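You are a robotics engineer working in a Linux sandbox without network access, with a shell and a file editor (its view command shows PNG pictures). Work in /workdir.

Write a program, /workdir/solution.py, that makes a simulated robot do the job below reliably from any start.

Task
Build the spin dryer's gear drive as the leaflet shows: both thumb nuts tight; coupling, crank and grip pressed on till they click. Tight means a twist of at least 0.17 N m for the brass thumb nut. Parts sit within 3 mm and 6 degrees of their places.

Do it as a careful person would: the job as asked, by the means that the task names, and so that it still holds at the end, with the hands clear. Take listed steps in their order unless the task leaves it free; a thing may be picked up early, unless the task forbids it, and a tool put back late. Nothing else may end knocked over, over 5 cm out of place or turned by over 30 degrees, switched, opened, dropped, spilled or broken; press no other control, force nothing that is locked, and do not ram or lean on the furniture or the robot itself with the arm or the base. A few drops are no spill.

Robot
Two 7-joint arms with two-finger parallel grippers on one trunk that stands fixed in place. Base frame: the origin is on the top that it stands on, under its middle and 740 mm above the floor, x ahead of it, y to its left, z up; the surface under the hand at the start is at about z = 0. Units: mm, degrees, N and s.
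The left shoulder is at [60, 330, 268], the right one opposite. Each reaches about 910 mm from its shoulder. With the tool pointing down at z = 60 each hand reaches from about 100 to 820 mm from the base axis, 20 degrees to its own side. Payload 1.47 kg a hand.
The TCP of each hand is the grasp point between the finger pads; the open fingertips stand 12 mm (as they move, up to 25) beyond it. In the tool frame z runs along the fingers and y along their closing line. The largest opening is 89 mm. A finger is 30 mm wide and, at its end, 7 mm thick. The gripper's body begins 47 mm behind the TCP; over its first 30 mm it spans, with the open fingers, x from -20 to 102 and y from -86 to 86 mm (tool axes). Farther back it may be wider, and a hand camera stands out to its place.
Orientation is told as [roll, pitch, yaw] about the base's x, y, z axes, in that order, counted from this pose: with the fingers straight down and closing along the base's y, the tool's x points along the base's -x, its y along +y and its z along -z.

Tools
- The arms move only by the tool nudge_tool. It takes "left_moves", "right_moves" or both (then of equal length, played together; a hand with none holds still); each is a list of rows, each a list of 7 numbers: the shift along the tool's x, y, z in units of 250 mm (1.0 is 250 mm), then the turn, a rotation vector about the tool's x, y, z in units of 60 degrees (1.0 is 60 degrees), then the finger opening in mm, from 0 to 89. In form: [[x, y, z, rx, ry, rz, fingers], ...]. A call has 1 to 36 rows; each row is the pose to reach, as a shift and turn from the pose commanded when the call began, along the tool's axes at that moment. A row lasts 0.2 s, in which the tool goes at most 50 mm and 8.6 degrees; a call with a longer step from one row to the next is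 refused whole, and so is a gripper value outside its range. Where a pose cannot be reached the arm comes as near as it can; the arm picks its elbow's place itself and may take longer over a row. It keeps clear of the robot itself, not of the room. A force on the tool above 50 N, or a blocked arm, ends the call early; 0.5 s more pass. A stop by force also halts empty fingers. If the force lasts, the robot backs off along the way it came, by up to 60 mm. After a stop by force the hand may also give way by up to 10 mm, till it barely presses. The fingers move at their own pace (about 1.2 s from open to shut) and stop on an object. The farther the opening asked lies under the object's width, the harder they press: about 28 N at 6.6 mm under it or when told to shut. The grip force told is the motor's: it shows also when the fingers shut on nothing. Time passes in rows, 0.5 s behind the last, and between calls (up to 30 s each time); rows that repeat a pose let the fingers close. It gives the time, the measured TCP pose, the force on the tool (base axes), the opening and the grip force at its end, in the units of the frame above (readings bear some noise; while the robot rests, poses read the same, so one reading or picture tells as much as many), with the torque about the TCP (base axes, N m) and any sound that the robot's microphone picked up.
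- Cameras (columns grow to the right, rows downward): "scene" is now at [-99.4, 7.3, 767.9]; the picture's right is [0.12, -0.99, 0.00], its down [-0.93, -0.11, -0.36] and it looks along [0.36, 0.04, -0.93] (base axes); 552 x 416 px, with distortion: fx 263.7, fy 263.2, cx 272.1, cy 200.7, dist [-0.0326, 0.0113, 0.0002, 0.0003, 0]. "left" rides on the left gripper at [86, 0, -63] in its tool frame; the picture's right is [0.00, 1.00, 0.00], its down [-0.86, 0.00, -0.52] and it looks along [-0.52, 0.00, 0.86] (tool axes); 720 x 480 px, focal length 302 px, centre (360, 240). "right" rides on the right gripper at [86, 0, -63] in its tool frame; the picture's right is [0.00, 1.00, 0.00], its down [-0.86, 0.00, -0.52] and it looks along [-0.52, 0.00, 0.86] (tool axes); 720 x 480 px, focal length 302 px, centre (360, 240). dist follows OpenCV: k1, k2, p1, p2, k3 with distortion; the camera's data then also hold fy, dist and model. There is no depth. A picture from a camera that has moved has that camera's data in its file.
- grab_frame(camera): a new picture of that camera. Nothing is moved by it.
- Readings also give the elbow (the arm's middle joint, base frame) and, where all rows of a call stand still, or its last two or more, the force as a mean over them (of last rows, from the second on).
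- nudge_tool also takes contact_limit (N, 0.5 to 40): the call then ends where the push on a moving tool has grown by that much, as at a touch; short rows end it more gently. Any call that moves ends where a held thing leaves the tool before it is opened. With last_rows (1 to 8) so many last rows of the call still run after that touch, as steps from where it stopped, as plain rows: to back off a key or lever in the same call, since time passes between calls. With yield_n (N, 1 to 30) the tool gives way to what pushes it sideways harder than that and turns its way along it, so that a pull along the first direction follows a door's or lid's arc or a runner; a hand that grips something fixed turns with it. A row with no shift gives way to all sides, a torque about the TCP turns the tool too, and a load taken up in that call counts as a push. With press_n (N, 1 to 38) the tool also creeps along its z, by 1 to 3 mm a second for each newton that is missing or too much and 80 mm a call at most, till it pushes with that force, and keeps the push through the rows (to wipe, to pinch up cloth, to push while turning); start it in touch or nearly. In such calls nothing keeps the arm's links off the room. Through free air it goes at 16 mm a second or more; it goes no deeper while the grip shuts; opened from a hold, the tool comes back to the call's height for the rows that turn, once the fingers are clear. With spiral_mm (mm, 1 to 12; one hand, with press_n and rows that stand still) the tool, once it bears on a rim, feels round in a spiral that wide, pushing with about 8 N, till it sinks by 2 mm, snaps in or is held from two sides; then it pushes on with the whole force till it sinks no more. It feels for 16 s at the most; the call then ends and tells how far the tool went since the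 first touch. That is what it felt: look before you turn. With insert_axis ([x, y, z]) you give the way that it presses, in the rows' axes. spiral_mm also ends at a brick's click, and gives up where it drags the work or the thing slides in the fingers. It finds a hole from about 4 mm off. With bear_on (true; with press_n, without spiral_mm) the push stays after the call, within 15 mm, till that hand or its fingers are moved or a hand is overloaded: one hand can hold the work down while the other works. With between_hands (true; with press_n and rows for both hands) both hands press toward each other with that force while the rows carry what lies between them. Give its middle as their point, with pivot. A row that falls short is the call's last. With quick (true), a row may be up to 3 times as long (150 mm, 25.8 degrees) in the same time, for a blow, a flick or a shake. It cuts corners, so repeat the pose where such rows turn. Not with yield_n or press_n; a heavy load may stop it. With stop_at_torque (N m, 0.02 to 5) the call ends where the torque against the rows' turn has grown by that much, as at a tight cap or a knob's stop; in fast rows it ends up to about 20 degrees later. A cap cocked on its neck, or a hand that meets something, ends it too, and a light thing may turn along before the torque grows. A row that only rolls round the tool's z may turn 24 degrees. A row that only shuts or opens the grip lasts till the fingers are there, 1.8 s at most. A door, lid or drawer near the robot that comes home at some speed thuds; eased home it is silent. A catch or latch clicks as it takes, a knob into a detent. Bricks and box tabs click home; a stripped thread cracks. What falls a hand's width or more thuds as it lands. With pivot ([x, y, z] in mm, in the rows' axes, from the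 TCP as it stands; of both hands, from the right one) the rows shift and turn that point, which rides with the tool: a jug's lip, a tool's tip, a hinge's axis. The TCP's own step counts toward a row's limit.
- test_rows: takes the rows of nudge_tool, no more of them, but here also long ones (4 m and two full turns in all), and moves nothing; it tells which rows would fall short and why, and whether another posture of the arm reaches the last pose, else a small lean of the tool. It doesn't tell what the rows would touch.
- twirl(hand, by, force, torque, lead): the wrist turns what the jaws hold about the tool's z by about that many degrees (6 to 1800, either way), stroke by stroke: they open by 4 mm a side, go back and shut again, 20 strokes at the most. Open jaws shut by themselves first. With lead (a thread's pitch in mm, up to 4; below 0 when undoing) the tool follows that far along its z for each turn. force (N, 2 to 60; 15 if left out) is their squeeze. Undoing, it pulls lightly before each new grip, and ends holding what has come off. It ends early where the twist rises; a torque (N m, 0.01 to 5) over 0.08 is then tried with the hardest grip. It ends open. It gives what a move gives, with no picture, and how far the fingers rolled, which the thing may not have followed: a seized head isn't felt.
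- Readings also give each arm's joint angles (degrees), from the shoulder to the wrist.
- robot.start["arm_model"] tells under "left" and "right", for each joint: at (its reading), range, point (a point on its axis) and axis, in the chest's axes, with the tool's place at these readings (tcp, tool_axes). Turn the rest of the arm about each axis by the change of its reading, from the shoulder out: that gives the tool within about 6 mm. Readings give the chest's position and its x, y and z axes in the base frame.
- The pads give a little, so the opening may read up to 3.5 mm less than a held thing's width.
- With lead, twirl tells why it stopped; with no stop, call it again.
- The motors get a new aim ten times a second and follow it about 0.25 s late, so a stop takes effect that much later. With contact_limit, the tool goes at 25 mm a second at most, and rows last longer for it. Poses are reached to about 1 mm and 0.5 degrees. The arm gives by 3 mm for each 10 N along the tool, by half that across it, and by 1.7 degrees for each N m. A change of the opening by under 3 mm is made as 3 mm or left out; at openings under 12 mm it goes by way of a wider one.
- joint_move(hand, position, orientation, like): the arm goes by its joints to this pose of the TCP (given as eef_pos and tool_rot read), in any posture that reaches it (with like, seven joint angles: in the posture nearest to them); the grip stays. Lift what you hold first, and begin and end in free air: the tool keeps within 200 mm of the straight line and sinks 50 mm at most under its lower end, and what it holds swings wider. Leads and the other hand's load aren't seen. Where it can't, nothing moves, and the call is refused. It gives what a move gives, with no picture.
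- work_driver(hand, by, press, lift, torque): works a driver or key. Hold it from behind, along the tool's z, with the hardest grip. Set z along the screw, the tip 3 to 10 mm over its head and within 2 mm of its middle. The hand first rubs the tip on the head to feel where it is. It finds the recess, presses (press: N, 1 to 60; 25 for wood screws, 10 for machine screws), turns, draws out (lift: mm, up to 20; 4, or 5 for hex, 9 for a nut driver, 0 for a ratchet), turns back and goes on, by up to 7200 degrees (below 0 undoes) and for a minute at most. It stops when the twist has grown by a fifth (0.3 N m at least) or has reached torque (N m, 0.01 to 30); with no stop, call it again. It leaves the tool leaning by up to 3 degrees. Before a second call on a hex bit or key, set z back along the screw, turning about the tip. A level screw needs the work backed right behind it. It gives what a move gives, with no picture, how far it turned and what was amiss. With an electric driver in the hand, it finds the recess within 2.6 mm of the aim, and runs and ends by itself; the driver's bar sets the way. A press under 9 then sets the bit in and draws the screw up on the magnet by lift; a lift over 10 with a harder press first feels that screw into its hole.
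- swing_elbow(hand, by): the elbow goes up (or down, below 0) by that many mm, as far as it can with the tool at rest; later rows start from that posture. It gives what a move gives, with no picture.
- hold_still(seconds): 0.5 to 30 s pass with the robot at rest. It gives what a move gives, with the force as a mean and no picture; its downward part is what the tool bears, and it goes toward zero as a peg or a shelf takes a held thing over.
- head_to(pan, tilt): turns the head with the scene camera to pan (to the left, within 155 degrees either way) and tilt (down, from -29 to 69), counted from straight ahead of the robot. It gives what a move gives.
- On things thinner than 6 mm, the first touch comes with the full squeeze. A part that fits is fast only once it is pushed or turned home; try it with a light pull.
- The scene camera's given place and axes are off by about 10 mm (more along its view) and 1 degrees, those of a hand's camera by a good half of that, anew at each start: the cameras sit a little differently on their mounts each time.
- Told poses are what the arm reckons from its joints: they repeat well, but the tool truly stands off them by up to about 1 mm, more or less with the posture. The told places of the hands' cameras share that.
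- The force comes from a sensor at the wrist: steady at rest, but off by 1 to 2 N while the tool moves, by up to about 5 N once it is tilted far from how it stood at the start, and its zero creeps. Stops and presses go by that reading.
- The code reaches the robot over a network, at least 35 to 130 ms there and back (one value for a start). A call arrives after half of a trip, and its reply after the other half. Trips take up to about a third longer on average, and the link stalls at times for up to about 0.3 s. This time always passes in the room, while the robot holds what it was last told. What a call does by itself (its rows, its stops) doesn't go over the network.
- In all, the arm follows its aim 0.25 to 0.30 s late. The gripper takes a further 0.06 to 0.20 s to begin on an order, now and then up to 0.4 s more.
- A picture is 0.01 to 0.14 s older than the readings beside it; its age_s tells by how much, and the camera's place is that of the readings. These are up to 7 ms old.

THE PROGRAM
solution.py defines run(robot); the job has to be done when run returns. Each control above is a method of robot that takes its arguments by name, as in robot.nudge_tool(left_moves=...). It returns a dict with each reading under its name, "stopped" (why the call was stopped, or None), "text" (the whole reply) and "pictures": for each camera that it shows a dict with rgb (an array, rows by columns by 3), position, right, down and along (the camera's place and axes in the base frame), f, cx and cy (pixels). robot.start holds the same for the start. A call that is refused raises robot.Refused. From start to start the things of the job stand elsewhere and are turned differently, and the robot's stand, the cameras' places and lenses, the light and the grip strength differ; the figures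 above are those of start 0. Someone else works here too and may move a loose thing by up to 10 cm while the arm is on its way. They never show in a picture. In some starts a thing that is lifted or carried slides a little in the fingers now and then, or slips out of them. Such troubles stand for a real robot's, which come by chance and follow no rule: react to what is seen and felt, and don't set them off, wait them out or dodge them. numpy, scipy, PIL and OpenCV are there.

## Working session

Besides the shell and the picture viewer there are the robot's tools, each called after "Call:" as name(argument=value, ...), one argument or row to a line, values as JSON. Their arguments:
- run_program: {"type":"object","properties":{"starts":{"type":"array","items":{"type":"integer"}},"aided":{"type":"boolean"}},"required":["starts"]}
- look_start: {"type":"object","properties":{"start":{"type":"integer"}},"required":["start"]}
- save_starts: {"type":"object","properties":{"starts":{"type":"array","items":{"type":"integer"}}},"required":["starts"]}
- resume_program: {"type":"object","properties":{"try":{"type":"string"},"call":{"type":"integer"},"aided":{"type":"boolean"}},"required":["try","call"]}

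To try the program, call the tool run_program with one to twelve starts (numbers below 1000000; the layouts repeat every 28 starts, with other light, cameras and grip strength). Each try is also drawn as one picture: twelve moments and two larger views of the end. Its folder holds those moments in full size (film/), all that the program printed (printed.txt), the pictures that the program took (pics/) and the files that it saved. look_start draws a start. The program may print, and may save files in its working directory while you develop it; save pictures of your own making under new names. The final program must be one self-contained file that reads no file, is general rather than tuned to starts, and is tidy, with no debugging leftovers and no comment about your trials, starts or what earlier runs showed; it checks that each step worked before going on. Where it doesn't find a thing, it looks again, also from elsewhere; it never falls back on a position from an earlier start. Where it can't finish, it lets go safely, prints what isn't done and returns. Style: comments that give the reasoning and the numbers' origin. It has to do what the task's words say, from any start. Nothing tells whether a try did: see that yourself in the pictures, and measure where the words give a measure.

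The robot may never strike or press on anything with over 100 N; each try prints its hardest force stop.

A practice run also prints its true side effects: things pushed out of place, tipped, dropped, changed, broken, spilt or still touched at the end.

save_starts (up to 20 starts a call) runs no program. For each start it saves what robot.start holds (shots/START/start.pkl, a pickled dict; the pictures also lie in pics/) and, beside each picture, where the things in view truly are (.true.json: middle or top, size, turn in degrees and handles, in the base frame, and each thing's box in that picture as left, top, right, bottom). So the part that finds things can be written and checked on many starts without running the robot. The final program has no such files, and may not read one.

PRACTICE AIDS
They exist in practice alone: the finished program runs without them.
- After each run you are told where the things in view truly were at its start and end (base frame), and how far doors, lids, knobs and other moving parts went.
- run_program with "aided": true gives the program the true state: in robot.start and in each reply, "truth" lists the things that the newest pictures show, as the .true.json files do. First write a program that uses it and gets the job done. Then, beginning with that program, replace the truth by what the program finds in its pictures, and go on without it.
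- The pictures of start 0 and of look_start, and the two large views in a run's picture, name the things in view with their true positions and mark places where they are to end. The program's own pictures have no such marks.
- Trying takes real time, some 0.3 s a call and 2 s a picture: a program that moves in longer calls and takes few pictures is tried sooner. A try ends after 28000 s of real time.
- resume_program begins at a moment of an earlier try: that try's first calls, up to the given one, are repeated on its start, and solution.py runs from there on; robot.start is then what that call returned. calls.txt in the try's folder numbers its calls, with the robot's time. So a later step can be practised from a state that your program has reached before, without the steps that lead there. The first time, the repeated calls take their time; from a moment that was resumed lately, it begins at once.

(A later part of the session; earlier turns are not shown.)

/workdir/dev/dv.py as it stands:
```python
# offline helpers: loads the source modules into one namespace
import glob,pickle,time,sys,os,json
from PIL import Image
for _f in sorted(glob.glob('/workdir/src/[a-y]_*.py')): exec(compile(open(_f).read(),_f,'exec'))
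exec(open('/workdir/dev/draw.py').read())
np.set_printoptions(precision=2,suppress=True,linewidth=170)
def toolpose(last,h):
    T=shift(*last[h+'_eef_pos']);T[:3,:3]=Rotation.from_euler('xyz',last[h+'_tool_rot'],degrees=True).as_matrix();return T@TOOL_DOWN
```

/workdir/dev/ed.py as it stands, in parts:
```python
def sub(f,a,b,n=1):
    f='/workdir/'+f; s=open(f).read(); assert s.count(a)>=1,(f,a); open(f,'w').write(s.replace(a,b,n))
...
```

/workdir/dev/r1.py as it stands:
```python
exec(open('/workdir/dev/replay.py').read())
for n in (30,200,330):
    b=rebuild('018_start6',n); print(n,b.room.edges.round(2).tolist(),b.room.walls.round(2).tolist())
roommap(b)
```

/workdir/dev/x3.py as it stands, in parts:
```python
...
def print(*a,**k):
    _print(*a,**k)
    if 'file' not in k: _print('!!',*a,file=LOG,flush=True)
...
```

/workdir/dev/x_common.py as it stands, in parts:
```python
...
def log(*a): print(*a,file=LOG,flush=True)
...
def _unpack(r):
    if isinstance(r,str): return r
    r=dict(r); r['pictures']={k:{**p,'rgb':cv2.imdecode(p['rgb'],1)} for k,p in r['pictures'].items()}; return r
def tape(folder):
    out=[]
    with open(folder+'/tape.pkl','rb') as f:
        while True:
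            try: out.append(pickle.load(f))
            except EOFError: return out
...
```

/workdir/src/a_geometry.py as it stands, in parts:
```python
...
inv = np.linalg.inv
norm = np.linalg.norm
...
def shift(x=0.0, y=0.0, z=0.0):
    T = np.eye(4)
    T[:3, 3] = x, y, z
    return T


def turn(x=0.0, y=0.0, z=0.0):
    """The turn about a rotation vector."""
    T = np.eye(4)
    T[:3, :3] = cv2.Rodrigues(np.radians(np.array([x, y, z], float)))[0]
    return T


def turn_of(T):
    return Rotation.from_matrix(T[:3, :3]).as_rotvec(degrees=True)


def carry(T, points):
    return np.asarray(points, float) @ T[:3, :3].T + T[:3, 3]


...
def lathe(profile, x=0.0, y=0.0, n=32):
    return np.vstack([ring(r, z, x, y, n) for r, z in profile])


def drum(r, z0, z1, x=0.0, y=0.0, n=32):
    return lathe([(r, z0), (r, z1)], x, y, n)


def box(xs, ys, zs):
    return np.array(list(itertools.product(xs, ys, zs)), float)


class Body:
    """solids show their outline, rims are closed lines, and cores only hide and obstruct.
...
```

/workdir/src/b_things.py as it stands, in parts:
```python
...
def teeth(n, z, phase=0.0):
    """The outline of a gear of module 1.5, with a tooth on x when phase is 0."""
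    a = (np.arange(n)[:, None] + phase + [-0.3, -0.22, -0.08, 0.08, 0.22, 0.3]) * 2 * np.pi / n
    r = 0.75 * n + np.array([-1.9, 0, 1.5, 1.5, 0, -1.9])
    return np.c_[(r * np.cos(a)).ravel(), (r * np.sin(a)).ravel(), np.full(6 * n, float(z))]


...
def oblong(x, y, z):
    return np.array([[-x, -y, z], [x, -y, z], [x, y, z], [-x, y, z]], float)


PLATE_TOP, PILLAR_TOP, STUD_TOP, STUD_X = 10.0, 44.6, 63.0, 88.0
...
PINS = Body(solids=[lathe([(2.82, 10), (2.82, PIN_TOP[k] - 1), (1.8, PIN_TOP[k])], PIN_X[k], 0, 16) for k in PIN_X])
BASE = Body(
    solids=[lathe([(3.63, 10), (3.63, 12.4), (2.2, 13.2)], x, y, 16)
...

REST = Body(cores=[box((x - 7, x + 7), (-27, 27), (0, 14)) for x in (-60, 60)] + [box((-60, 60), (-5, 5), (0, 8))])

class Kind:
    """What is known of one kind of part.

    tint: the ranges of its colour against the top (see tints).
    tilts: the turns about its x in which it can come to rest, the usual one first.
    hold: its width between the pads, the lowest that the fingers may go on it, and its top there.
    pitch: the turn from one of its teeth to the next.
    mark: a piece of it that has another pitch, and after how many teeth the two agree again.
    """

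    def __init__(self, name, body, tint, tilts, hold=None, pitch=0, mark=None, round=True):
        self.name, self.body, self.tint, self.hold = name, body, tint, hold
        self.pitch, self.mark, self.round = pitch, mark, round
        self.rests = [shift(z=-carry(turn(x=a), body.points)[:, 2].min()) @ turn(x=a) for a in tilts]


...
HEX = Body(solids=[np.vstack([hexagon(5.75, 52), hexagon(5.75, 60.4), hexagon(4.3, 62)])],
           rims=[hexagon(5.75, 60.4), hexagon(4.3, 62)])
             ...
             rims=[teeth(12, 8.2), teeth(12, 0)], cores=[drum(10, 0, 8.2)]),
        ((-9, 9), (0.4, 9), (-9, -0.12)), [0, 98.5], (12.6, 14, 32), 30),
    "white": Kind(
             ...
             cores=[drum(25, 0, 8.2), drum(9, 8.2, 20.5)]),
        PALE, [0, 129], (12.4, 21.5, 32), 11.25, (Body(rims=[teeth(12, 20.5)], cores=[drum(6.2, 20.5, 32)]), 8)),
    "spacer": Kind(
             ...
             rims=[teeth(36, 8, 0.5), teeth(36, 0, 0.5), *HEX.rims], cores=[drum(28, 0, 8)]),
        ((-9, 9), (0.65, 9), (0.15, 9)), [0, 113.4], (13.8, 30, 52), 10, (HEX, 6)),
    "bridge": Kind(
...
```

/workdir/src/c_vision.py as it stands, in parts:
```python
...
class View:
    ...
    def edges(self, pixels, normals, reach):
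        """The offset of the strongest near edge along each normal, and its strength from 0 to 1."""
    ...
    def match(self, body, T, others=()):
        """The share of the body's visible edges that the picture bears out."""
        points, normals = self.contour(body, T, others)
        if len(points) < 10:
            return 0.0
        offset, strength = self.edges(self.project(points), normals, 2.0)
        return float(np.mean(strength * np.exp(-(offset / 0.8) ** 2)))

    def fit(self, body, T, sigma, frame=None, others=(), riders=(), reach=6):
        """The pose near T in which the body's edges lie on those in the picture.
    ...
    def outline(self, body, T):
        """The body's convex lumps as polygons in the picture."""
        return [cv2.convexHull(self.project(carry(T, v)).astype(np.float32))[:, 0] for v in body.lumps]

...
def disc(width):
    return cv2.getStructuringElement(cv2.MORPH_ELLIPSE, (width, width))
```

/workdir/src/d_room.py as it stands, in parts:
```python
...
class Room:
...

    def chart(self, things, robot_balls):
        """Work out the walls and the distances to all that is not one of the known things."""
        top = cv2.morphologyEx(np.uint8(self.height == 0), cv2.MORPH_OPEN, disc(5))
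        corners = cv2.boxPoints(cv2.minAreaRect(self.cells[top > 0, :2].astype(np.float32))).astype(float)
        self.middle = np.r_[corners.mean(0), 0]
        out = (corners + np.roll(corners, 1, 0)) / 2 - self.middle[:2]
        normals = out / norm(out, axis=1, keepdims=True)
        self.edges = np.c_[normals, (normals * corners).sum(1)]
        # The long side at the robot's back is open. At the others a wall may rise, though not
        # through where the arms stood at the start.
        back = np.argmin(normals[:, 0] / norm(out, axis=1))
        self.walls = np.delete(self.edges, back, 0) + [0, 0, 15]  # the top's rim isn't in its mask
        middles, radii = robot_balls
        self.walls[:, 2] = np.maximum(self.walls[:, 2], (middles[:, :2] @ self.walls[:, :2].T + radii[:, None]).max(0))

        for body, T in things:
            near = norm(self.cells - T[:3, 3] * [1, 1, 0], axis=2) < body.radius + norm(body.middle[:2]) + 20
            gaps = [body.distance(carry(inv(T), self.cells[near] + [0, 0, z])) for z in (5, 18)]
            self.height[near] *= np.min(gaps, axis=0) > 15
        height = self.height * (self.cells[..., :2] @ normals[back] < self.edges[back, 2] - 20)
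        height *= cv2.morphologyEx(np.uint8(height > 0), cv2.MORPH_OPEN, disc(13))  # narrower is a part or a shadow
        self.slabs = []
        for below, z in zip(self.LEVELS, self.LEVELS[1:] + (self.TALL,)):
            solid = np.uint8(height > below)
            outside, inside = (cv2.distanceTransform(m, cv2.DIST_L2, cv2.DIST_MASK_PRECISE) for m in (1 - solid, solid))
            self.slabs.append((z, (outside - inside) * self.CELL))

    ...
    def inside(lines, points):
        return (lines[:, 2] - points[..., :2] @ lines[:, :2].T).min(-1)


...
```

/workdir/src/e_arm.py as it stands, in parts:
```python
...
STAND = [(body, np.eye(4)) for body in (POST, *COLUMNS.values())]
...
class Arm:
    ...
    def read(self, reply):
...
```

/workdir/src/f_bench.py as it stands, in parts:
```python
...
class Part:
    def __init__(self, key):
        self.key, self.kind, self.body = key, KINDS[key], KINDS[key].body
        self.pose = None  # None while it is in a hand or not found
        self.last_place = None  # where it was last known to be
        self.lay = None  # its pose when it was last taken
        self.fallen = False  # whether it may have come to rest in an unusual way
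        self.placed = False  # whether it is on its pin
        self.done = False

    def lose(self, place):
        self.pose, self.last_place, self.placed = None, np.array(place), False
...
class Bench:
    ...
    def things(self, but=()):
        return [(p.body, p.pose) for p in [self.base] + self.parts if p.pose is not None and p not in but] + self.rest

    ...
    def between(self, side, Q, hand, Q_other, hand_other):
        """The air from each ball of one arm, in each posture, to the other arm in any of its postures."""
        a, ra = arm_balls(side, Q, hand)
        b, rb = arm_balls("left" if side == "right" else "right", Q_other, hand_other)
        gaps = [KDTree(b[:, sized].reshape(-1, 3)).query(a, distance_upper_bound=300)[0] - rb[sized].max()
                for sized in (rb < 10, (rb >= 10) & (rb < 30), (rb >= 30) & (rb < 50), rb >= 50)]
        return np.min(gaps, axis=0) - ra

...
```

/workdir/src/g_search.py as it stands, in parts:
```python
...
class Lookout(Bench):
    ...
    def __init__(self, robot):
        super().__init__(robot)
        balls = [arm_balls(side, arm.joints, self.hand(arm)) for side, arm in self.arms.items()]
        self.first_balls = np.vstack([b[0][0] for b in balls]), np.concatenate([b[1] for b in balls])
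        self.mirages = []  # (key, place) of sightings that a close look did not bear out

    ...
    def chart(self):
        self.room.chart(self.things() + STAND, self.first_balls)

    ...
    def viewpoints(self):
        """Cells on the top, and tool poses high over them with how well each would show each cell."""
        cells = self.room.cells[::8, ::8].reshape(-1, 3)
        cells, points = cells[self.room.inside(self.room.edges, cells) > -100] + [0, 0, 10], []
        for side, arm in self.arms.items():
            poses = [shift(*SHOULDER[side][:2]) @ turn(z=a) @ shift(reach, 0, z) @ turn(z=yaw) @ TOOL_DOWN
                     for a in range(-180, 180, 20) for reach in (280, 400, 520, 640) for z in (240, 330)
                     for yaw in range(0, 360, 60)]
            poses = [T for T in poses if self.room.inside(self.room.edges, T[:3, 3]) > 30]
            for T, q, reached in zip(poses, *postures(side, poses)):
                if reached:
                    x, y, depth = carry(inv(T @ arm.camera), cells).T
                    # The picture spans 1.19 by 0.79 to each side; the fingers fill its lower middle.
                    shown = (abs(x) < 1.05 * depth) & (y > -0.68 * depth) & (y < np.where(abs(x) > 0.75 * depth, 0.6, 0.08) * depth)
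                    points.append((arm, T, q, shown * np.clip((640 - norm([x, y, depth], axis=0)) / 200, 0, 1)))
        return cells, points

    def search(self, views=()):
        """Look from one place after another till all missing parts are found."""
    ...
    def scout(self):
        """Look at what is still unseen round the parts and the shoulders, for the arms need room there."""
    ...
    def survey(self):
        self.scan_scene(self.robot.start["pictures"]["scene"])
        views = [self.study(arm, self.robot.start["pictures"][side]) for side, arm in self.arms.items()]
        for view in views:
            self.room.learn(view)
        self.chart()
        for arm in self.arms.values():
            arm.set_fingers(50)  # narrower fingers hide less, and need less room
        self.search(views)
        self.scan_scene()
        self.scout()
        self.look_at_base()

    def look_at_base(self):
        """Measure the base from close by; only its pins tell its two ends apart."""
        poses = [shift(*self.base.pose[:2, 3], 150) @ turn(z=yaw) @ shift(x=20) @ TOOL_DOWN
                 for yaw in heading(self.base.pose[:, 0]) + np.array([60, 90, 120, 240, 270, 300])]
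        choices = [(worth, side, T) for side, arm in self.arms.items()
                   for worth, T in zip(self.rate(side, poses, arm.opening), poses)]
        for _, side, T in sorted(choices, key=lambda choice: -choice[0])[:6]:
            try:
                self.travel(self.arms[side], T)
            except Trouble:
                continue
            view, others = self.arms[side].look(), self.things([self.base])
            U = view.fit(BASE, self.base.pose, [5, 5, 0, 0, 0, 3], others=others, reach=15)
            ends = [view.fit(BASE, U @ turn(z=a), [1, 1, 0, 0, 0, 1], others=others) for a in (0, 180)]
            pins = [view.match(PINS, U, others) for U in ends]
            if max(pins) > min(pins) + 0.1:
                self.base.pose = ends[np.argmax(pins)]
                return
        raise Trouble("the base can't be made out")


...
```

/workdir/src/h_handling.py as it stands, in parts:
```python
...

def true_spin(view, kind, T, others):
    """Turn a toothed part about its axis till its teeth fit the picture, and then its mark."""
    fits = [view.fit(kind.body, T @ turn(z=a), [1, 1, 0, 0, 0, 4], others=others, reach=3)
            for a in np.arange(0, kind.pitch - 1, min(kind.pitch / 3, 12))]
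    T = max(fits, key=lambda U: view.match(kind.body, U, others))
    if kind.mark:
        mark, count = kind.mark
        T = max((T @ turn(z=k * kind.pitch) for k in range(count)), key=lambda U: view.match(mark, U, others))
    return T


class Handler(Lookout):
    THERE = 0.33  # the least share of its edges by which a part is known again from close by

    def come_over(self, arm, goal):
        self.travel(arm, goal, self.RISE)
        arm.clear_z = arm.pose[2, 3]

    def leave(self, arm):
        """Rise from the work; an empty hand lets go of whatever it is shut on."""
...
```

```bash
cd /workdir && grep -h "twirl" runs/*/log.txt | cut -c1-520 | head -20; ls runs/018_start6 | grep -v "png\|pkl"; sed -n 270,297p runs/018_start6/log.txt | cut -c1-200
```

```text
#130 twirl hand=left by=360 lead=1.0 torque=0.05 | t276 270.5 26.1 90.2 / -0.5 -0.4 -32.4 F 0 -0.1 -0.1 Tz -0.01 w 36.0 0.1   fingers rolled: 360.0 | strokes: 3
#130 twirl hand=left by=360 lead=1.0 torque=0.05 | t276 270.5 26.1 90.2 / -0.5 -0.4 -32.4 F 0 -0.1 -0.1 Tz -0.01 w 36.0 0.1   fingers rolled: 360.0 | strokes: 3
#133 twirl hand=left by=720 lead=1.0 torque=0.05 | t356 271.7 25.2 80.3 / -0.3 0 -31.4 F 0.1 -0.4 -0.4 Tz 0.0 w 35.6 0.0   fingers rolled: 720.0 | strokes: 6
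#135 twirl hand=left by=720 lead=1.0 torque=0.05 | t416 271.2 25.3 77.7 / 0.4 0.1 148.2 F 0.3 0.2 -0.2 Tz 0.0 w 35.6 0.0   fingers rolled: 720.0 | strokes: 6
#137 twirl hand=left by=720 lead=1.0 torque=0.05 | t458 271.3 24.7 77.2 / 0.2 0.5 56.5 F 0.1 -0.4 -0.2 Tz 0.0 w 35.6 0.1  STOP the twist at the wrist rose to the torque asked for fingers rolled: 367.0 | strokes: 6 | stopped: the twist at the wrist rose to the torque asked for
#139 twirl hand=left by=180 lead=1.0 torque=0.25 | t482 271.4 25 77.5 / 0.2 0.8 56 F 0.3 -0.4 -0.1 Tz 0.01 w 36.8 0.1  STOP the twist at the wrist rose to the torque asked for fingers rolled: 133.0 | strokes: 3 | stopped: the twist at the wrist rose to the torque asked for
#130 twirl hand=left by=360 lead=1.0 torque=0.05 | t276 270.5 26.1 90.2 / -0.5 -0.4 -32.4 F 0 -0.1 -0.1 Tz -0.01 w 36.0 0.1   fingers rolled: 360.0 | strokes: 3
#133 twirl hand=left by=720 lead=1.0 torque=0.05 | t356 271.7 25.2 80.3 / -0.3 0 -31.4 F 0.1 -0.4 -0.4 Tz 0.0 w 35.6 0.0   fingers rolled: 720.0 | strokes: 6
#135 twirl hand=left by=720 lead=1.0 torque=0.05 | t416 271.2 25.3 77.7 / 0.4 0.1 148.2 F 0.3 0.2 -0.2 Tz 0.0 w 35.6 0.0   fingers rolled: 720.0 | strokes: 6
#137 twirl hand=left by=720 lead=1.0 torque=0.05 | t458 271.3 24.7 77.2 / 0.2 0.5 56.5 F 0.1 -0.4 -0.2 Tz 0.0 w 35.6 0.1  STOP the twist at the wrist rose to the torque asked for fingers rolled: 367.0 | strokes: 6 | stopped: the twist at the wrist rose to the torque asked for
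#165 twirl hand=left by=360 lead=1.0 torque=0.2 | t530 272.2 24 77.3 / 0.5 0 115.7 F 0.2 -0.4 -0.2 Tz 0.01 w 37.6 0.0  STOP the twist at the wrist rose to the torque asked for fingers rolled: 0.0 | strokes: 2 | stopped: the twist at the wrist rose to the torque asked for
#167 twirl hand=left by=360 lead=1.0 torque=0.3 | t544 271.7 23.7 77.2 / 0.2 0 90.9 F -0.1 0 -0.2 Tz 0.02 w 36.8 0.0  STOP the twist at the wrist rose to the torque asked for fingers rolled: 21.0 | strokes: 2 | stopped: the twist at the wrist rose to the torque asked for
#169 twirl hand=left by=360 lead=1.0 torque=0.45 | t583 271.7 24.5 77.4 / 0.5 -0.2 92.1 F 0 -0.3 -0.1 Tz 0.01 w 36.4 0.0   fingers rolled: 360.0 | strokes: 4
#171 twirl hand=left by=360 lead=1.0 torque=0.7 | t611 271.5 25.1 77.3 / 0 -0.5 100.6 F 0.2 -0.4 -0.1 Tz 0.02 w 36.8 0.0  STOP it turns too hard, or the strokes slip, at about 0.38 N m fingers rolled: 132.0 | strokes: 4 | stopped: it turns too hard, or the strokes slip, at about 0.38 N m
#173 twirl hand=left by=360 lead=1.0 torque=1.0 | t639 271.5 24.5 77.1 / -0.1 -0.2 93.1 F -0.3 -0.4 -0.1 Tz 0.01 w 37.6 0.1  STOP it turns too hard, or the strokes slip, at about 0.54 N m fingers rolled: 148.0 | strokes: 4 | stopped: it turns too hard, or the strokes slip, at about 0.54 N m
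#130 twirl hand=left by=360 lead=1.0 torque=0.05 | t276 270.5 26.1 90.2 / -0.5 -0.4 -32.4 F 0 -0.1 -0.1 Tz -0.01 w 36.0 0.1   fingers rolled: 360.0 | strokes: 3
#133 twirl hand=left by=720 lead=1.0 torque=0.05 | t356 271.7 25.2 80.3 / -0.3 0 -31.4 F 0.1 -0.4 -0.4 Tz 0.0 w 35.6 0.0   fingers rolled: 720.0 | strokes: 6
#135 twirl hand=left by=720 lead=1.0 torque=0.05 | t416 271.2 25.3 77.7 / 0.4 0.1 148.2 F 0.3 0.2 -0.2 Tz 0.0 w 35.6 0.0   fingers rolled: 720.0 | strokes: 6
#137 twirl hand=left by=720 lead=1.0 torque=0.05 | t458 271.3 24.7 77.2 / 0.2 0.5 56.5 F 0.1 -0.4 -0.2 Tz 0.0 w 35.6 0.1  STOP the twist at the wrist rose to the torque asked for fingers rolled: 367.0 | strokes: 6 | stopped: the twist at the wrist rose to the torque asked for
#165 twirl hand=left by=360 lead=1.0 torque=0.2 | t530 272.2 24 77.3 / 0.5 0 115.7 F 0.2 -0.4 -0.2 Tz 0.01 w 37.6 0.0  STOP the twist at the wrist rose to the torque asked for fingers rolled: 0.0 | strokes: 2 | stopped: the twist at the wrist rose to the torque asked for
calls.txt
film
log.txt
pics
printed.txt
solution.py
#185 nudge r8[0 0 1.1 0 0 168 0] stop_at_torque=0.15 | t464 270.7 25.7 83.7 / 0.1 -0.1 77.2 F 0 0.3 0.1 Tz -0.03 w 24.8 27.8   
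#186 nudge r12[0 0 -0.6 0 0 -168.3 0] | t468 270.7 25.6 84 / 0.2 0 -114.4 F 0 -0.7 0.1 Tz 0.01 w 24.8 28.5   
#187 nudge r8[0 0 1.1 0 0 168 0] stop_at_torque=0.15 | t470 270.7 25.6 83.5 / -0.2 0 77.1 F -1.1 -0.5 2.7 Tz 0.01 w 24.8 27.8   
#188 nudge r12[0 0 -0.6 0 0 -168.5 0] | t474 270.6 25.4 83.1 / 0 0.1 -113.8 F -0.1 -0.1 0.1 Tz 0.01 w 24.0 28.2   
#189 nudge r8[0 0 1.1 0 0 168 0] stop_at_torque=0.15 | t476 270.5 25.7 82.7 / -0.2 -0.1 78 F 0.1 0.1 0.2 Tz 0.01 w 24.0 27.5   
#190 nudge r12[0 0 -0.6 0 0 -168.2 0] | t480 270.4 25.3 82.9 / 0.1 0 -113.6 F 0.7 -0.2 0 Tz -0.01 w 24.8 27.6   
#191 nudge r8[0 0 1.1 0 0 168 0] stop_at_torque=0.15 | t483 270.5 25.6 82.5 / -0.1 -0.1 77.8 F -0.6 -0.5 2.8 Tz 0.0 w 24.8 27.9   
#192 nudge r12[0 0 -0.6 0 0 -168.6 0] | t487 270.4 25.3 82.5 / 0.2 0 -112.9 F 0 -0.2 0.3 Tz 0.0 w 24.8 27.9   
#193 nudge r8[0 0 1.1 0 0 168 0] stop_at_torque=0.15 | t489 270.6 25.9 81.8 / -0.1 0.1 78.3 F -1.2 -0.7 2.8 Tz 0.0 w 24.8 27.4   
#194 nudge r12[0 0 -0.6 0 0 -168.8 0] | t493 270.5 25.5 81.4 / 0.1 0.2 -112.5 F 2.4 -0.7 0 Tz -0.02 w 24.0 28.1   
#195 nudge r8[0 0 1.1 0 0 168 0] stop_at_torque=0.15 | t495 270.8 25.5 81.1 / 0 0.1 79.7 F -0.1 0.3 0.2 Tz 0.0 w 24.0 28.1   
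#196 nudge r11[0 0 -0.6 0 0 -167.8 0] | t499 270.5 25.1 81.9 / 0.2 0.2 -112.4 F 1.8 -0.8 0.3 Tz -0.01 w 24.8 27.5   
#197 nudge r8[0 0 1.1 0 0 168 0] stop_at_torque=0.15 | t501 270.8 26.2 81.5 / 0 -0.1 79.4 F 0.6 2.6 2.2 Tz 0.01 w 24.8 27.9   
#198 nudge r12[0 0 -0.6 0 0 -168.2 0] | t505 270.6 25.3 80.8 / 0.2 0.2 -112.5 F 1.3 -0.5 0.2 Tz -0.01 w 24.8 27.5   
#199 nudge r8[0 0 1.1 0 0 168 0] stop_at_torque=0.15 | t508 270.8 25.7 80.3 / 0 0 79.5 F -0.2 -1.1 2.7 Tz 0.0 w 24.8 27.7   
#200 nudge r11[0 0 -0.6 0 0 -168 0] | t511 270.7 25.5 80.7 / 0.3 0.2 -112.3 F -0.3 -0.3 0 Tz 0.0 w 24.0 28.5   
#201 nudge r8[0 0 1.1 0 0 168 0] stop_at_torque=0.15 | t514 270.8 25.8 80.6 / -0.1 0.1 98.3 F -0.6 0.5 0.3 Tz -0.2 w 24.0 28.1  STOP row 8 (right hand): the torque grew by the amount asked 
#202 nudge r11[0 0 0 0 0 -149.4 0] | t518 270.8 25.6 80.5 / 0.2 -0.1 -111.9 F 0.7 -1 0 Tz -0.08 w 24.4 28.3   
#203 nudge r34[0 0 0 0 0 66 0] stop_at_torque=0.26 | t519 271 26 80.5 / 0.2 0 -119.5 F 0.2 0 0.1 Tz -0.17 w 23.6 28.0  STOP row 5 (right hand): the torque grew by the amount asked 
#204 nudge r5[0 0 0 0 0 -7.6 0] | t522 270.9 26 80.4 / 0.2 0 -111.7 F -0.5 -0.2 0.2 Tz -0.09 w 24.4 27.2   
#205 nudge r34[0 0 0 0 0 66 0] stop_at_torque=0.26 | t524 271.1 26.1 80.4 / 0.1 0 -121.5 F 0 0 0.3 Tz -0.13 w 24.0 27.6  STOP row 6 (right hand): the torque grew by the amount asked 
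#206 nudge r5[0 0 0 0 0 -9.8 0] | t527 271 26.1 80.2 / 0.1 -0.1 -111.6 F -0.8 0 0.4 Tz -0.05 w 24.8 28.0   
#207 nudge r34[0 0 0 0 0 66 0] stop_at_torque=0.26 | t528 271.1 26.1 80.2 / 0.1 -0.1 -121 F 0 0 0.3 Tz -0.2 w 23.6 27.7  STOP row 6 (right hand): the torque grew by the amount asked 
#208 nudge r5[0 0 0 0 0 -9.4 0] | t531 270.8 26 79.6 / 0.1 -0.1 -111 F -0.7 0.3 0.2 Tz 0.04 w 24.8 27.7   
#209 nudge r34[0 0 0 0 0 66 0] stop_at_torque=0.26 | t533 270.9 26.1 79.6 / 0.1 -0.1 -122.7 F -0.2 0.1 0.2 Tz -0.2 w 24.0 27.9  STOP row 7 (right hand): the torque grew by the amount asked 
!! the nut does not get tight
#210 nudge r1[0 0 0 0 0 0 32] | t534 270.9 26 79.5 / 0.1 -0.1 -122.3 F -0.1 0 0.1 Tz -0.03 w 32.0 0.0   
#211 nudge r8[-0.1 0.1 -86.7 0 0 0 32] | t536 270.6 26 166.7 / 0.1 -0.1 -122.3 F -0.1 0.2 0 Tz -0.01 w 32.0 0.0   
```

```bash
cd /workdir && head -c 1500 runs/018_start6/calls.txt; cat > dev/r4.py <<'E'
exec(open('/workdir/dev/replay.py').read())
import re
f=sys.argv[1]
tp=tape('/workdir/runs/'+f)[:int(sys.argv[2])]
L={int(l.split()[0][1:]):l for l in open(f'runs/{f}/log.txt') if l.startswith('#')}
last=_unpack(tp[0][1]); cmd={s:toolpose(last,s) for s in('left','right')}
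for n,(name,r) in enumerate(tp):
    if n==0 or isinstance(r,str) or name=='grab_frame': continue
    if name=='nudge_tool':
        m=re.search(r'nudge ([lr])(\d+)\[([^\]]*)\]',L[n]); s='left' if m[1]=='l' else 'right'; v=np.array(m[3].split(),float)
        D=shift(*v[:3])@turn(*v[3:6]); P=toolpose(r,s); g=toolpose(last,s)@D; cmd[s]=cmd[s]@D
        e=lambda g:f'{(P-g)[:3,3].round(1)} {turn_of(P@inv(g)).round(1)}'
        print(n,m[1],m[2],v[:6],'| vs meas',e(g),'| vs cmd',e(cmd[s]),'STOP' if r['stopped'] else '', 'press' if 'press' in L[n] else '')
        if r['stopped'] or 'press' in L[n]: cmd[s]=P
    else:
        s='left' if 'hand=left' in L[n] else 'right'; cmd[s]=toolpose(r,s); print(n,'joint')
    last=r
print([r['stopped'] for n,r in tp if not isinstance(r,str) and r.get('stopped')][0])
E
python3 dev/r4.py 018_start6 110 | sed -n '20,200p' | grep -v "joint"
```

```text
1 2.0 s nudge_tool
2 3.6 s nudge_tool
3 8.8 s joint_move
4 10.2 s joint_move
5 10.4 s grab_frame
6 14.0 s joint_move
7 14.1 s grab_frame
8 18.4 s joint_move
9 18.6 s grab_frame
10 22.9 s joint_move
11 25.4 s joint_move
12 25.6 s grab_frame
13 27.3 s grab_frame
14 29.2 s joint_move
15 31.3 s joint_move
16 31.4 s grab_frame
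17 35.2 s joint_move
18 37.8 s joint_move
19 37.9 s grab_frame
20 42.6 s joint_move
21 42.8 s grab_frame
22 45.9 s joint_move
23 47.6 s joint_move
24 48.9 s joint_move
25 49.1 s grab_frame
26 51.9 s nudge_tool
27 54.9 s joint_move
28 56.1 s joint_move
29 58.1 s joint_move
30 58.2 s grab_frame
31 62.8 s nudge_tool
32 63.0 s grab_frame
33 64.5 s nudge_tool
34 66.0 s nudge_tool
35 66.1 s grab_frame
36 68.4 s nudge_tool
37 71.4 s joint_move
38 74.3 s nudge_tool
39 74.4 s grab_frame
40 76.4 s nudge_tool
41 78.1 s nudge_tool
42 82.0 s nudge_tool
43 83.0 s nudge_tool
44 85.2 s nudge_tool
45 85.4 s grab_frame
46 87.8 s nudge_tool
47 90.8 s joint_move
48 92.5 s joint_move
49 95.3 s joint_move
50 97.3 s joint_move
51 99.0 s joint_move
52 99.2 s grab_frame
53 103.7 s nudge_tool
54 103.9 s grab_frame
55 105.4 s nudge_tool
56 106.8 s nudge_tool
57 107.0 s grab_frame
58 109.3 s nudge_tool
59 113.0 s joint_move
60 114.0 s joint_move
61 116.4 s nudge_tool
62 116.6 s grab_frame
63 119.8 s nudge_tool
64 124.7 s nudge_tool
65 125.7 s nudge_tool
66 128.0 s nudge_tool
67 128.1 s grab_frame
68 131.0 s nudge_tool
69 133.2 s joint_move
70 135.0 s joint_move
71 136.9 s joint_move
7231 r 19 [ 1.3  3.5 80.  -0.1  0.   0. ] | vs meas [-0.2 -1.  -0.4] [ 0.   0.  -0.1] | vs cmd [-0.2 -1.  -0.4] [ 0.   0.  -0.1]  
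33 r 3 [-2.   0.7 -0.4  0.   0.  -0.1] | vs meas [0.1 0.6 0.5] [ 0.   0.  -0.1] | vs cmd [-0.1 -0.4  0.1] [ 0.   0.  -0.2]  
34 r 1 [0. 0. 0. 0. 0. 0.] | vs meas [0. 0. 0.] [0.  0.  0.3] | vs cmd [-0.1 -0.4  0.1] [0.  0.  0.1]  
36 r 8 [  0.    0.  -79.5   0.    0.    0. ] | vs meas [-0.1 -0.3  0. ] [ 0.  -0.1 -0. ] | vs cmd [-0.2 -0.7  0.1] [ 0.  -0.1  0.1]  
38 r 11 [ 0.3  1.  43.7 -0.1  0.   0. ] | vs meas [ 0.5  0.5 -0.2] [-0.  -0.3  0.1] | vs cmd [ 0.5  0.5 -0.2] [-0.  -0.3  0.1]  
40 r 6 [ 0.5 -0.2  7.8  0.3  0.1  0. ] | vs meas [ 0.8 -0.2  0.6] [-0.1  0.2 -0. ] | vs cmd [1.3 0.3 0.4] [-0.2 -0.1  0.1]  
41 r 18 [ 0.1  0.2 30.6  0.   0.   0. ] | vs meas [-0.2  0.1 24.6] [-0.   0.1 -0. ] | vs cmd [ 1.1  0.3 25. ] [-0.2 -0.   0.1] STOP 
42 r 3 [0. 0. 0. 0. 0. 0.] | vs meas [ -0.9  -1.5 -23. ] [ 0.6 -0.6 -0. ] | vs cmd [ -0.9  -1.5 -23. ] [ 0.6 -0.6 -0. ] STOP press
43 r 1 [0. 0. 0. 0. 0. 0.] | vs meas [ 0.  -0.1 -0.1] [-0.   0.1  0. ] | vs cmd [ 0.  -0.1 -0.1] [-0.   0.1  0. ]  
44 r 8 [  0.2   0.1 -80.2   0.    0.    0. ] | vs meas [-0.2  0.3  0.2] [ 0.  -0.1 -0. ] | vs cmd [-0.   0.2  0.1] [ 0. -0. -0.]  
46 l 1 [0. 0. 0. 0. 0. 0.] | vs meas [ 0.   0.  -0.1] [ 0. -0.  0.] | vs cmd [-0.2 -0.7  0. ] [ 0.1 -0.1 -0.1]  
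53 l 18 [ 0.9  1.1 79.5 -0.2  0.3  0.2] | vs meas [-0.7 -0.6  0.4] [-0.5 -0.1 -0.3] | vs cmd [-0.7 -0.6  0.4] [-0.5 -0.1 -0.3]  
55 l 3 [-0.6 -0.5  0.4  0.  -0.5 -0.3] | vs meas [ 0.7 -0.7  0.3] [-0.1  0.4  0.2] | vs cmd [ 0.  -1.3  0.7] [-0.6  0.3 -0.1]  
56 l 1 [0. 0. 0. 0. 0. 0.] | vs meas [0. 0. 0.] [-0.   0.1 -0. ] | vs cmd [ 0.  -1.3  0.7] [-0.6  0.4 -0.1]  
58 l 8 [  0.    0.3 -79.2   0.    0.    0. ] | vs meas [-0.7 -0.1 -0.2] [ 0.  -0.1  0. ] | vs cmd [-0.1 -0.5  0.5] [-0.6  0.3 -0.1]  
61 l 9 [-0.4 -0.6 35.   0.3  0.1 -0.1] | vs meas [-0.2 -0.3  0.9] [ 0.  -0.2  0.3] | vs cmd [-0.2 -0.3  0.9] [ 0.  -0.2  0.3]  
63 l 8 [ 2.   0.8  9.8 -0.2  0.   0.2] | vs meas [ 0.4  0.7 -0.6] [ 0.1 -0.2 -0.3] | vs cmd [0.3 0.4 0.3] [ 0.1 -0.4 -0. ]  
64 l 21 [ 0.1 -0.2 37.9  0.   0.   0. ] | vs meas [ 0.4 -0.3  1.6] [ 0.  0. -0.] | vs cmd [1.  0.2 1.9] [ 0.1 -0.4 -0. ]  
65 l 1 [0. 0. 0. 0. 0. 0.] | vs meas [-0.2  0.  -1.2] [ 0.  0. -0.] | vs cmd [0.8 0.2 0.7] [ 0.1 -0.4 -0. ]  
66 l 8 [ -0.1   0.2 -82.    0.    0.    0. ] | vs meas [0.2 0.5 0.2] [ 0.  0. -0.] | vs cmd [0.4 0.6 0.9] [ 0.1 -0.4 -0. ]  
68 r 1 [0. 0. 0. 0. 0. 0.] | vs meas [0. 0. 0.] [0.1 0.1 0. ] | vs cmd [0.3 0.3 0.1] [ 0.   0.1 -0.1]  
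74 r 19 [ 0.4 -2.7 80.   0.1  0.3 -0.2] | vs meas [-0.5 -0.3 -0.4] [ 0.2  0.1 -0.1] | vs cmd [-0.5 -0.3 -0.4] [ 0.2  0.1 -0.1]  
76 r 3 [-0.1  0.  -0.4 -0.2 -0.1 -0.1] | vs meas [0.2 0.3 0.7] [ 0.2 -0.1  0.1] | vs cmd [-0.2  0.   0.3] [0.4 0.  0. ]  
77 r 1 [0. 0. 0. 0. 0. 0.] | vs meas [0. 0. 0.] [-0.  0. -0.] | vs cmd [-0.2  0.   0.3] [0.4 0.  0. ]  
79 r 8 [  0.1   0.  -79.3   0.    0.    0. ] | vs meas [-0.3  0.7 -0.3] [-0.  0. -0.] | vs cmd [-0.5  0.2  0. ] [0.4 0.  0. ]  
82 r 10 [ 0.1 -0.3 38.1  0.   0.   0. ] | vs meas [-0.2 -0.5 -0.1] [-0.   0.  -0.1] | vs cmd [-0.2 -0.5 -0.1] [-0.   0.  -0.1]  
84 r 7 [ 2.8  0.9  8.4  0.   0.  -0.2] | vs meas [ 0.1  0.1 -0.3] [ 0.   0.  -0.1] | vs cmd [-0.1 -0.5 -0.4] [ 0.   0.  -0.2]  
85 r 20 [-0.1 -0.1 35.7  0.   0.   0. ] | vs meas [-0.1 -0.4 30. ] [-0.   0.  -0.1] | vs cmd [-0.2 -0.8 29.6] [ 0.   0.  -0.3] STOP 
86 r 3 [0. 0. 0. 0. 0. 0.] | vs meas [ -0.9  -0.8 -28.5] [ 0.3 -0.1 -0. ] | vs cmd [ -0.9  -0.8 -28.5] [ 0.3 -0.1 -0. ] STOP press
87 r 1 [0. 0. 0. 0. 0. 0.] | vs meas [0. 0. 0.] [ 0.  0. -0.] | vs cmd [0. 0. 0.] [ 0.  0. -0.]  
88 r 8 [  0.3   0.2 -81.1   0.    0.    0. ] | vs meas [-0.3 -0.6 -0. ] [ 0.  0. -0.] | vs cmd [-0.3 -0.6 -0. ] [ 0.  0. -0.]  
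90 r 1 [0. 0. 0. 0. 0. 0.] | vs meas [ 0.  -0.1 -0.1] [ 0.  0. -0.] | vs cmd [-0.3 -0.7 -0.1] [ 0.  0. -0.]  
94 r 18 [ 0.7  0.9 79.7  0.1 -0.2  0. ] | vs meas [ 0.6 -0.5 -0.1] [-0.  -0.3 -0.1] | vs cmd [ 0.6 -0.5 -0.1] [-0.  -0.3 -0.1]  
96 r 3 [ 0.   0.3 -0.1  0.   0.3 -0.1] | vs meas [-0.8 -0.2  0.1] [ 0.   0.3 -0.1] | vs cmd [-0.2 -0.7 -0. ] [-0.   0.  -0.2]  
97 r 1 [0. 0. 0. 0. 0. 0.] | vs meas [ 0.1  0.  -0.1] [-0.  -0.1  0. ] | vs cmd [-0.1 -0.7 -0.1] [-0.  -0.1 -0.2]  
99 r 8 [  0.1   0.  -79.7   0.    0.    0. ] | vs meas [-0.1  0.9 -0.3] [ 0. -0.  0.] | vs cmd [-0.3  0.2 -0.4] [-0.  -0.1 -0.2]  
102 r 13 [ 0.  -0.5 50.9  0.  -0.1  0. ] | vs meas [0.6 0.1 0.2] [-0.1 -0.   0.1] | vs cmd [0.6 0.1 0.2] [-0.1 -0.   0.1]  
104 r 7 [ 1.5  1.5  9.8  0.  -0.1  0. ] | vs meas [-0.3 -0.2 -0.3] [-0.1  0.1 -0. ] | vs cmd [ 0.3 -0.1 -0.1] [-0.2  0.1  0.1]  
105 r 14 [-0.1  0.  22.7  0.   0.   0. ] | vs meas [0.5 0.7 1.5] [ 0.2 -0.3  0. ] | vs cmd [0.8 0.6 1.4] [ 0.  -0.2  0.1]  
106 r 1 [0. 0. 0. 0. 0. 0.] | vs meas [-1.1 -1.1 -1. ] [ 0.  0. -0.] | vs cmd [-0.3 -0.5  0.4] [ 0.  -0.2  0.1]  
107 r 8 [  0.1  -0.1 -83.    0.    0.    0. ] | vs meas [ 0.8  0.5 -0.1] [ 0.  0. -0.] | vs cmd [ 0.2 -0.1  0.3] [ 0.  -0.2  0.1]  
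109 r 1 [0. 0. 0. 0. 0. 0.] | vs meas [ 0.   0.  -0.2] [ 0.  0. -0.] | vs cmd [ 0.2 -0.1  0.1] [ 0.  -0.2  0.1]  
stopped in row 5 (right hand): the force on the tool changed by as much as was asked; the commanded pose now lies on the row's line, as far along as the tool got
```

```bash
cd /workdir && cat dev/ed.py && cat > /tmp/e1.py <<'E'
exec(open('/workdir/dev/ed.py').read())
# ---- things: the base's fittings for fine fits; marks
between('src/b_things.py','BASE = Body(','REST = Body(','''FITTINGS = Body(
    solids=[lathe([(3.63, 10), (3.63, 12.4), (2.2, 13.2)], x, y, 16)
            for x in (-70, 70) for y in (-29.1, 29.1)]
    + PINS.solids
    + [drum(7.9, PLATE_TOP, PILLAR_TOP, x) for x in (-STUD_X, STUD_X)]
    + [lathe([(2.9, PILLAR_TOP), (2.9, STUD_TOP - 1), (1.9, STUD_TOP)], x, 0, 16)
       for x in (-STUD_X, STUD_X)],
    cores=[box((-104.3, 104.3), (-39.26, 39.26), (0, PLATE_TOP))])
# The plate's bevelled rim shows as a double line: good for finding the base, not for measuring it.
BASE = Body(FITTINGS.solids, [oblong(104.3, 39.26, PLATE_TOP)], FITTINGS.lumps[-1:])

''')
sub('src/b_things.py',"    mark: a piece of it that has another pitch, and after how many teeth the two agree again.","    mark: the piece of it that a later part has to mate with, and that piece's pitch.")
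sub('src/b_things.py',"[0, 98.5], (12.6, 14, 32), 30),","[0, 98.5], (12.6, 14, 32), 30,\n        (Body(rims=[teeth(12, 8.2), teeth(12, 0)], cores=[drum(8, 0, 8.2), drum(6.3, 8.2, 32.3)]), 30)),")
sub('src/b_things.py',"cores=[drum(6.2, 20.5, 32)]), 8)),","cores=[drum(6.2, 20.5, 32)]), 30)),")
sub('src/b_things.py',"10, (HEX, 6)),","10, (HEX, 60)),")
# ---- room
between('src/d_room.py','    def chart(self, things, robot_balls):','        for body, T in things:','''    def outline(self, robot_balls):
        """Work out the top's four edges, and the walls that may rise at them."""
        top = self.cells[cv2.morphologyEx(np.uint8(self.height == 0), cv2.MORPH_OPEN, disc(5)) > 0, :2]
        corners = cv2.boxPoints(cv2.minAreaRect(top.astype(np.float32))).astype(float)
        self.middle = np.r_[corners.mean(0), 0]
        out = (corners + np.roll(corners, 1, 0)) / 2 - self.middle[:2]
        normals = out / norm(out, axis=1, keepdims=True)
        self.edges = np.c_[normals, np.zeros(4)]
        for edge, (x, y) in zip(self.edges, normals):
            # An edge is where a fifth of the top's strips reach: fewer may be a patch of wall taken for top.
            strips = top @ [-y, x] // 25
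            edge[2] = np.percentile([(top[strips == k] @ [x, y]).max() for k in np.unique(strips)], 80)
        # The long side at the robot's back is open. At the others a wall may rise, though not
        # through where the arms stood at the start.
        back = np.argmin(normals[:, 0] / norm(out, axis=1))
        self.front_edge, self.walls = self.edges[back], np.delete(self.edges, back, 0)
        middles, radii = robot_balls
        self.walls[:, 2] = np.maximum(self.walls[:, 2], (middles[:, :2] @ self.walls[:, :2].T + radii[:, None]).max(0))

    def chart(self, things):
        """Work out the distances to all that is not one of the known things."""
''')
sub('src/d_room.py',"height = self.height * (self.cells[..., :2] @ normals[back] < self.edges[back, 2] - 20)","height = self.height * (self.inside(self.front_edge[None], self.cells) > 20)")
sub('src/g_search.py',"        self.room.chart(self.things() + STAND, self.first_balls)","        if not self.surveyed:  # later, slanting views would only blur the outline\n            self.room.outline(self.first_balls)\n        self.room.chart(self.things() + STAND)")
sub('src/g_search.py',"        self.mirages = []","        self.surveyed = False\n        self.mirages = []")
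sub('src/g_search.py',"        self.scout()\n","        self.scout()\n        self.surveyed = True\n")
sub('src/g_search.py',"            poses = [T for T in poses if self.room.inside(self.room.edges, T[:3, 3]) > 30]","            poses = [T for T in poses if self.room.inside(self.room.edges, T[:3, 3]) > 30\n                     and self.room.inside(self.room.walls, carry(T, [(0, 0, 0), arm.camera[:3, 3]])).min() > 130]")
sub('src/g_search.py',"""            ends = [view.fit(BASE, U @ turn(z=a), [1, 1, 0, 0, 0, 1], others=others) for a in (0, 180)]""","""            ends = [view.fit(FITTINGS, U @ turn(z=a), [1, 1, 0, 0, 0, 1], others=others) for a in (0, 180)]""")
# ---- handling
between('src/h_handling.py','def true_spin(','class Handler(','''def true_spin(view, kind, T, others):
    """Turn a toothed part about its axis till its teeth fit the picture."""
    fits = [view.fit(kind.body, T @ turn(z=a), [1, 1, 0, 0, 0, 4], others=others, reach=3)
            for a in np.arange(0, kind.pitch - 1, min(kind.pitch / 3, 12))]
    return max(fits, key=lambda U: view.match(kind.body, U, others))


''')
sub('src/f_bench.py',"        self.done = False\n","        self.done = False\n        self.votes = np.zeros(12)  # for how its mark is turned on the base, in twelfths of its pitch\n")
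E
python3 /tmp/e1.py && python3 dev/r1.py
```

```text
def sub(f,a,b,n=1):
    f='/workdir/'+f; s=open(f).read(); assert s.count(a)>=1,(f,a); open(f,'w').write(s.replace(a,b,n))
def between(f,a,b,new):
    f='/workdir/'+f; s=open(f).read(); i=s.index(a); j=s.index(b,i) if b else len(s); open(f,'w').write(s[:i]+new+s[j:])
30 [[-0.24, 0.97, 566.56], [-0.97, -0.24, 114.68], [0.24, -0.97, 820.76], [0.97, 0.24, 741.51]] [[-0.24, 0.97, 566.56], [0.24, -0.97, 820.76], [0.97, 0.24, 741.51]]
200 [[-0.24, 0.97, 566.56], [-0.97, -0.24, 116.01], [0.24, -0.97, 820.76], [0.97, 0.24, 741.51]] [[-0.24, 0.97, 566.56], [0.24, -0.97, 820.76], [0.97, 0.24, 741.51]]
330 [[-0.23, 0.97, 570.67], [-0.97, -0.23, 119.81], [0.23, -0.97, 819.86], [0.97, 0.23, 742.84]] [[-0.23, 0.97, 570.67], [0.23, -0.97, 819.86], [0.97, 0.23, 742.84]]
```

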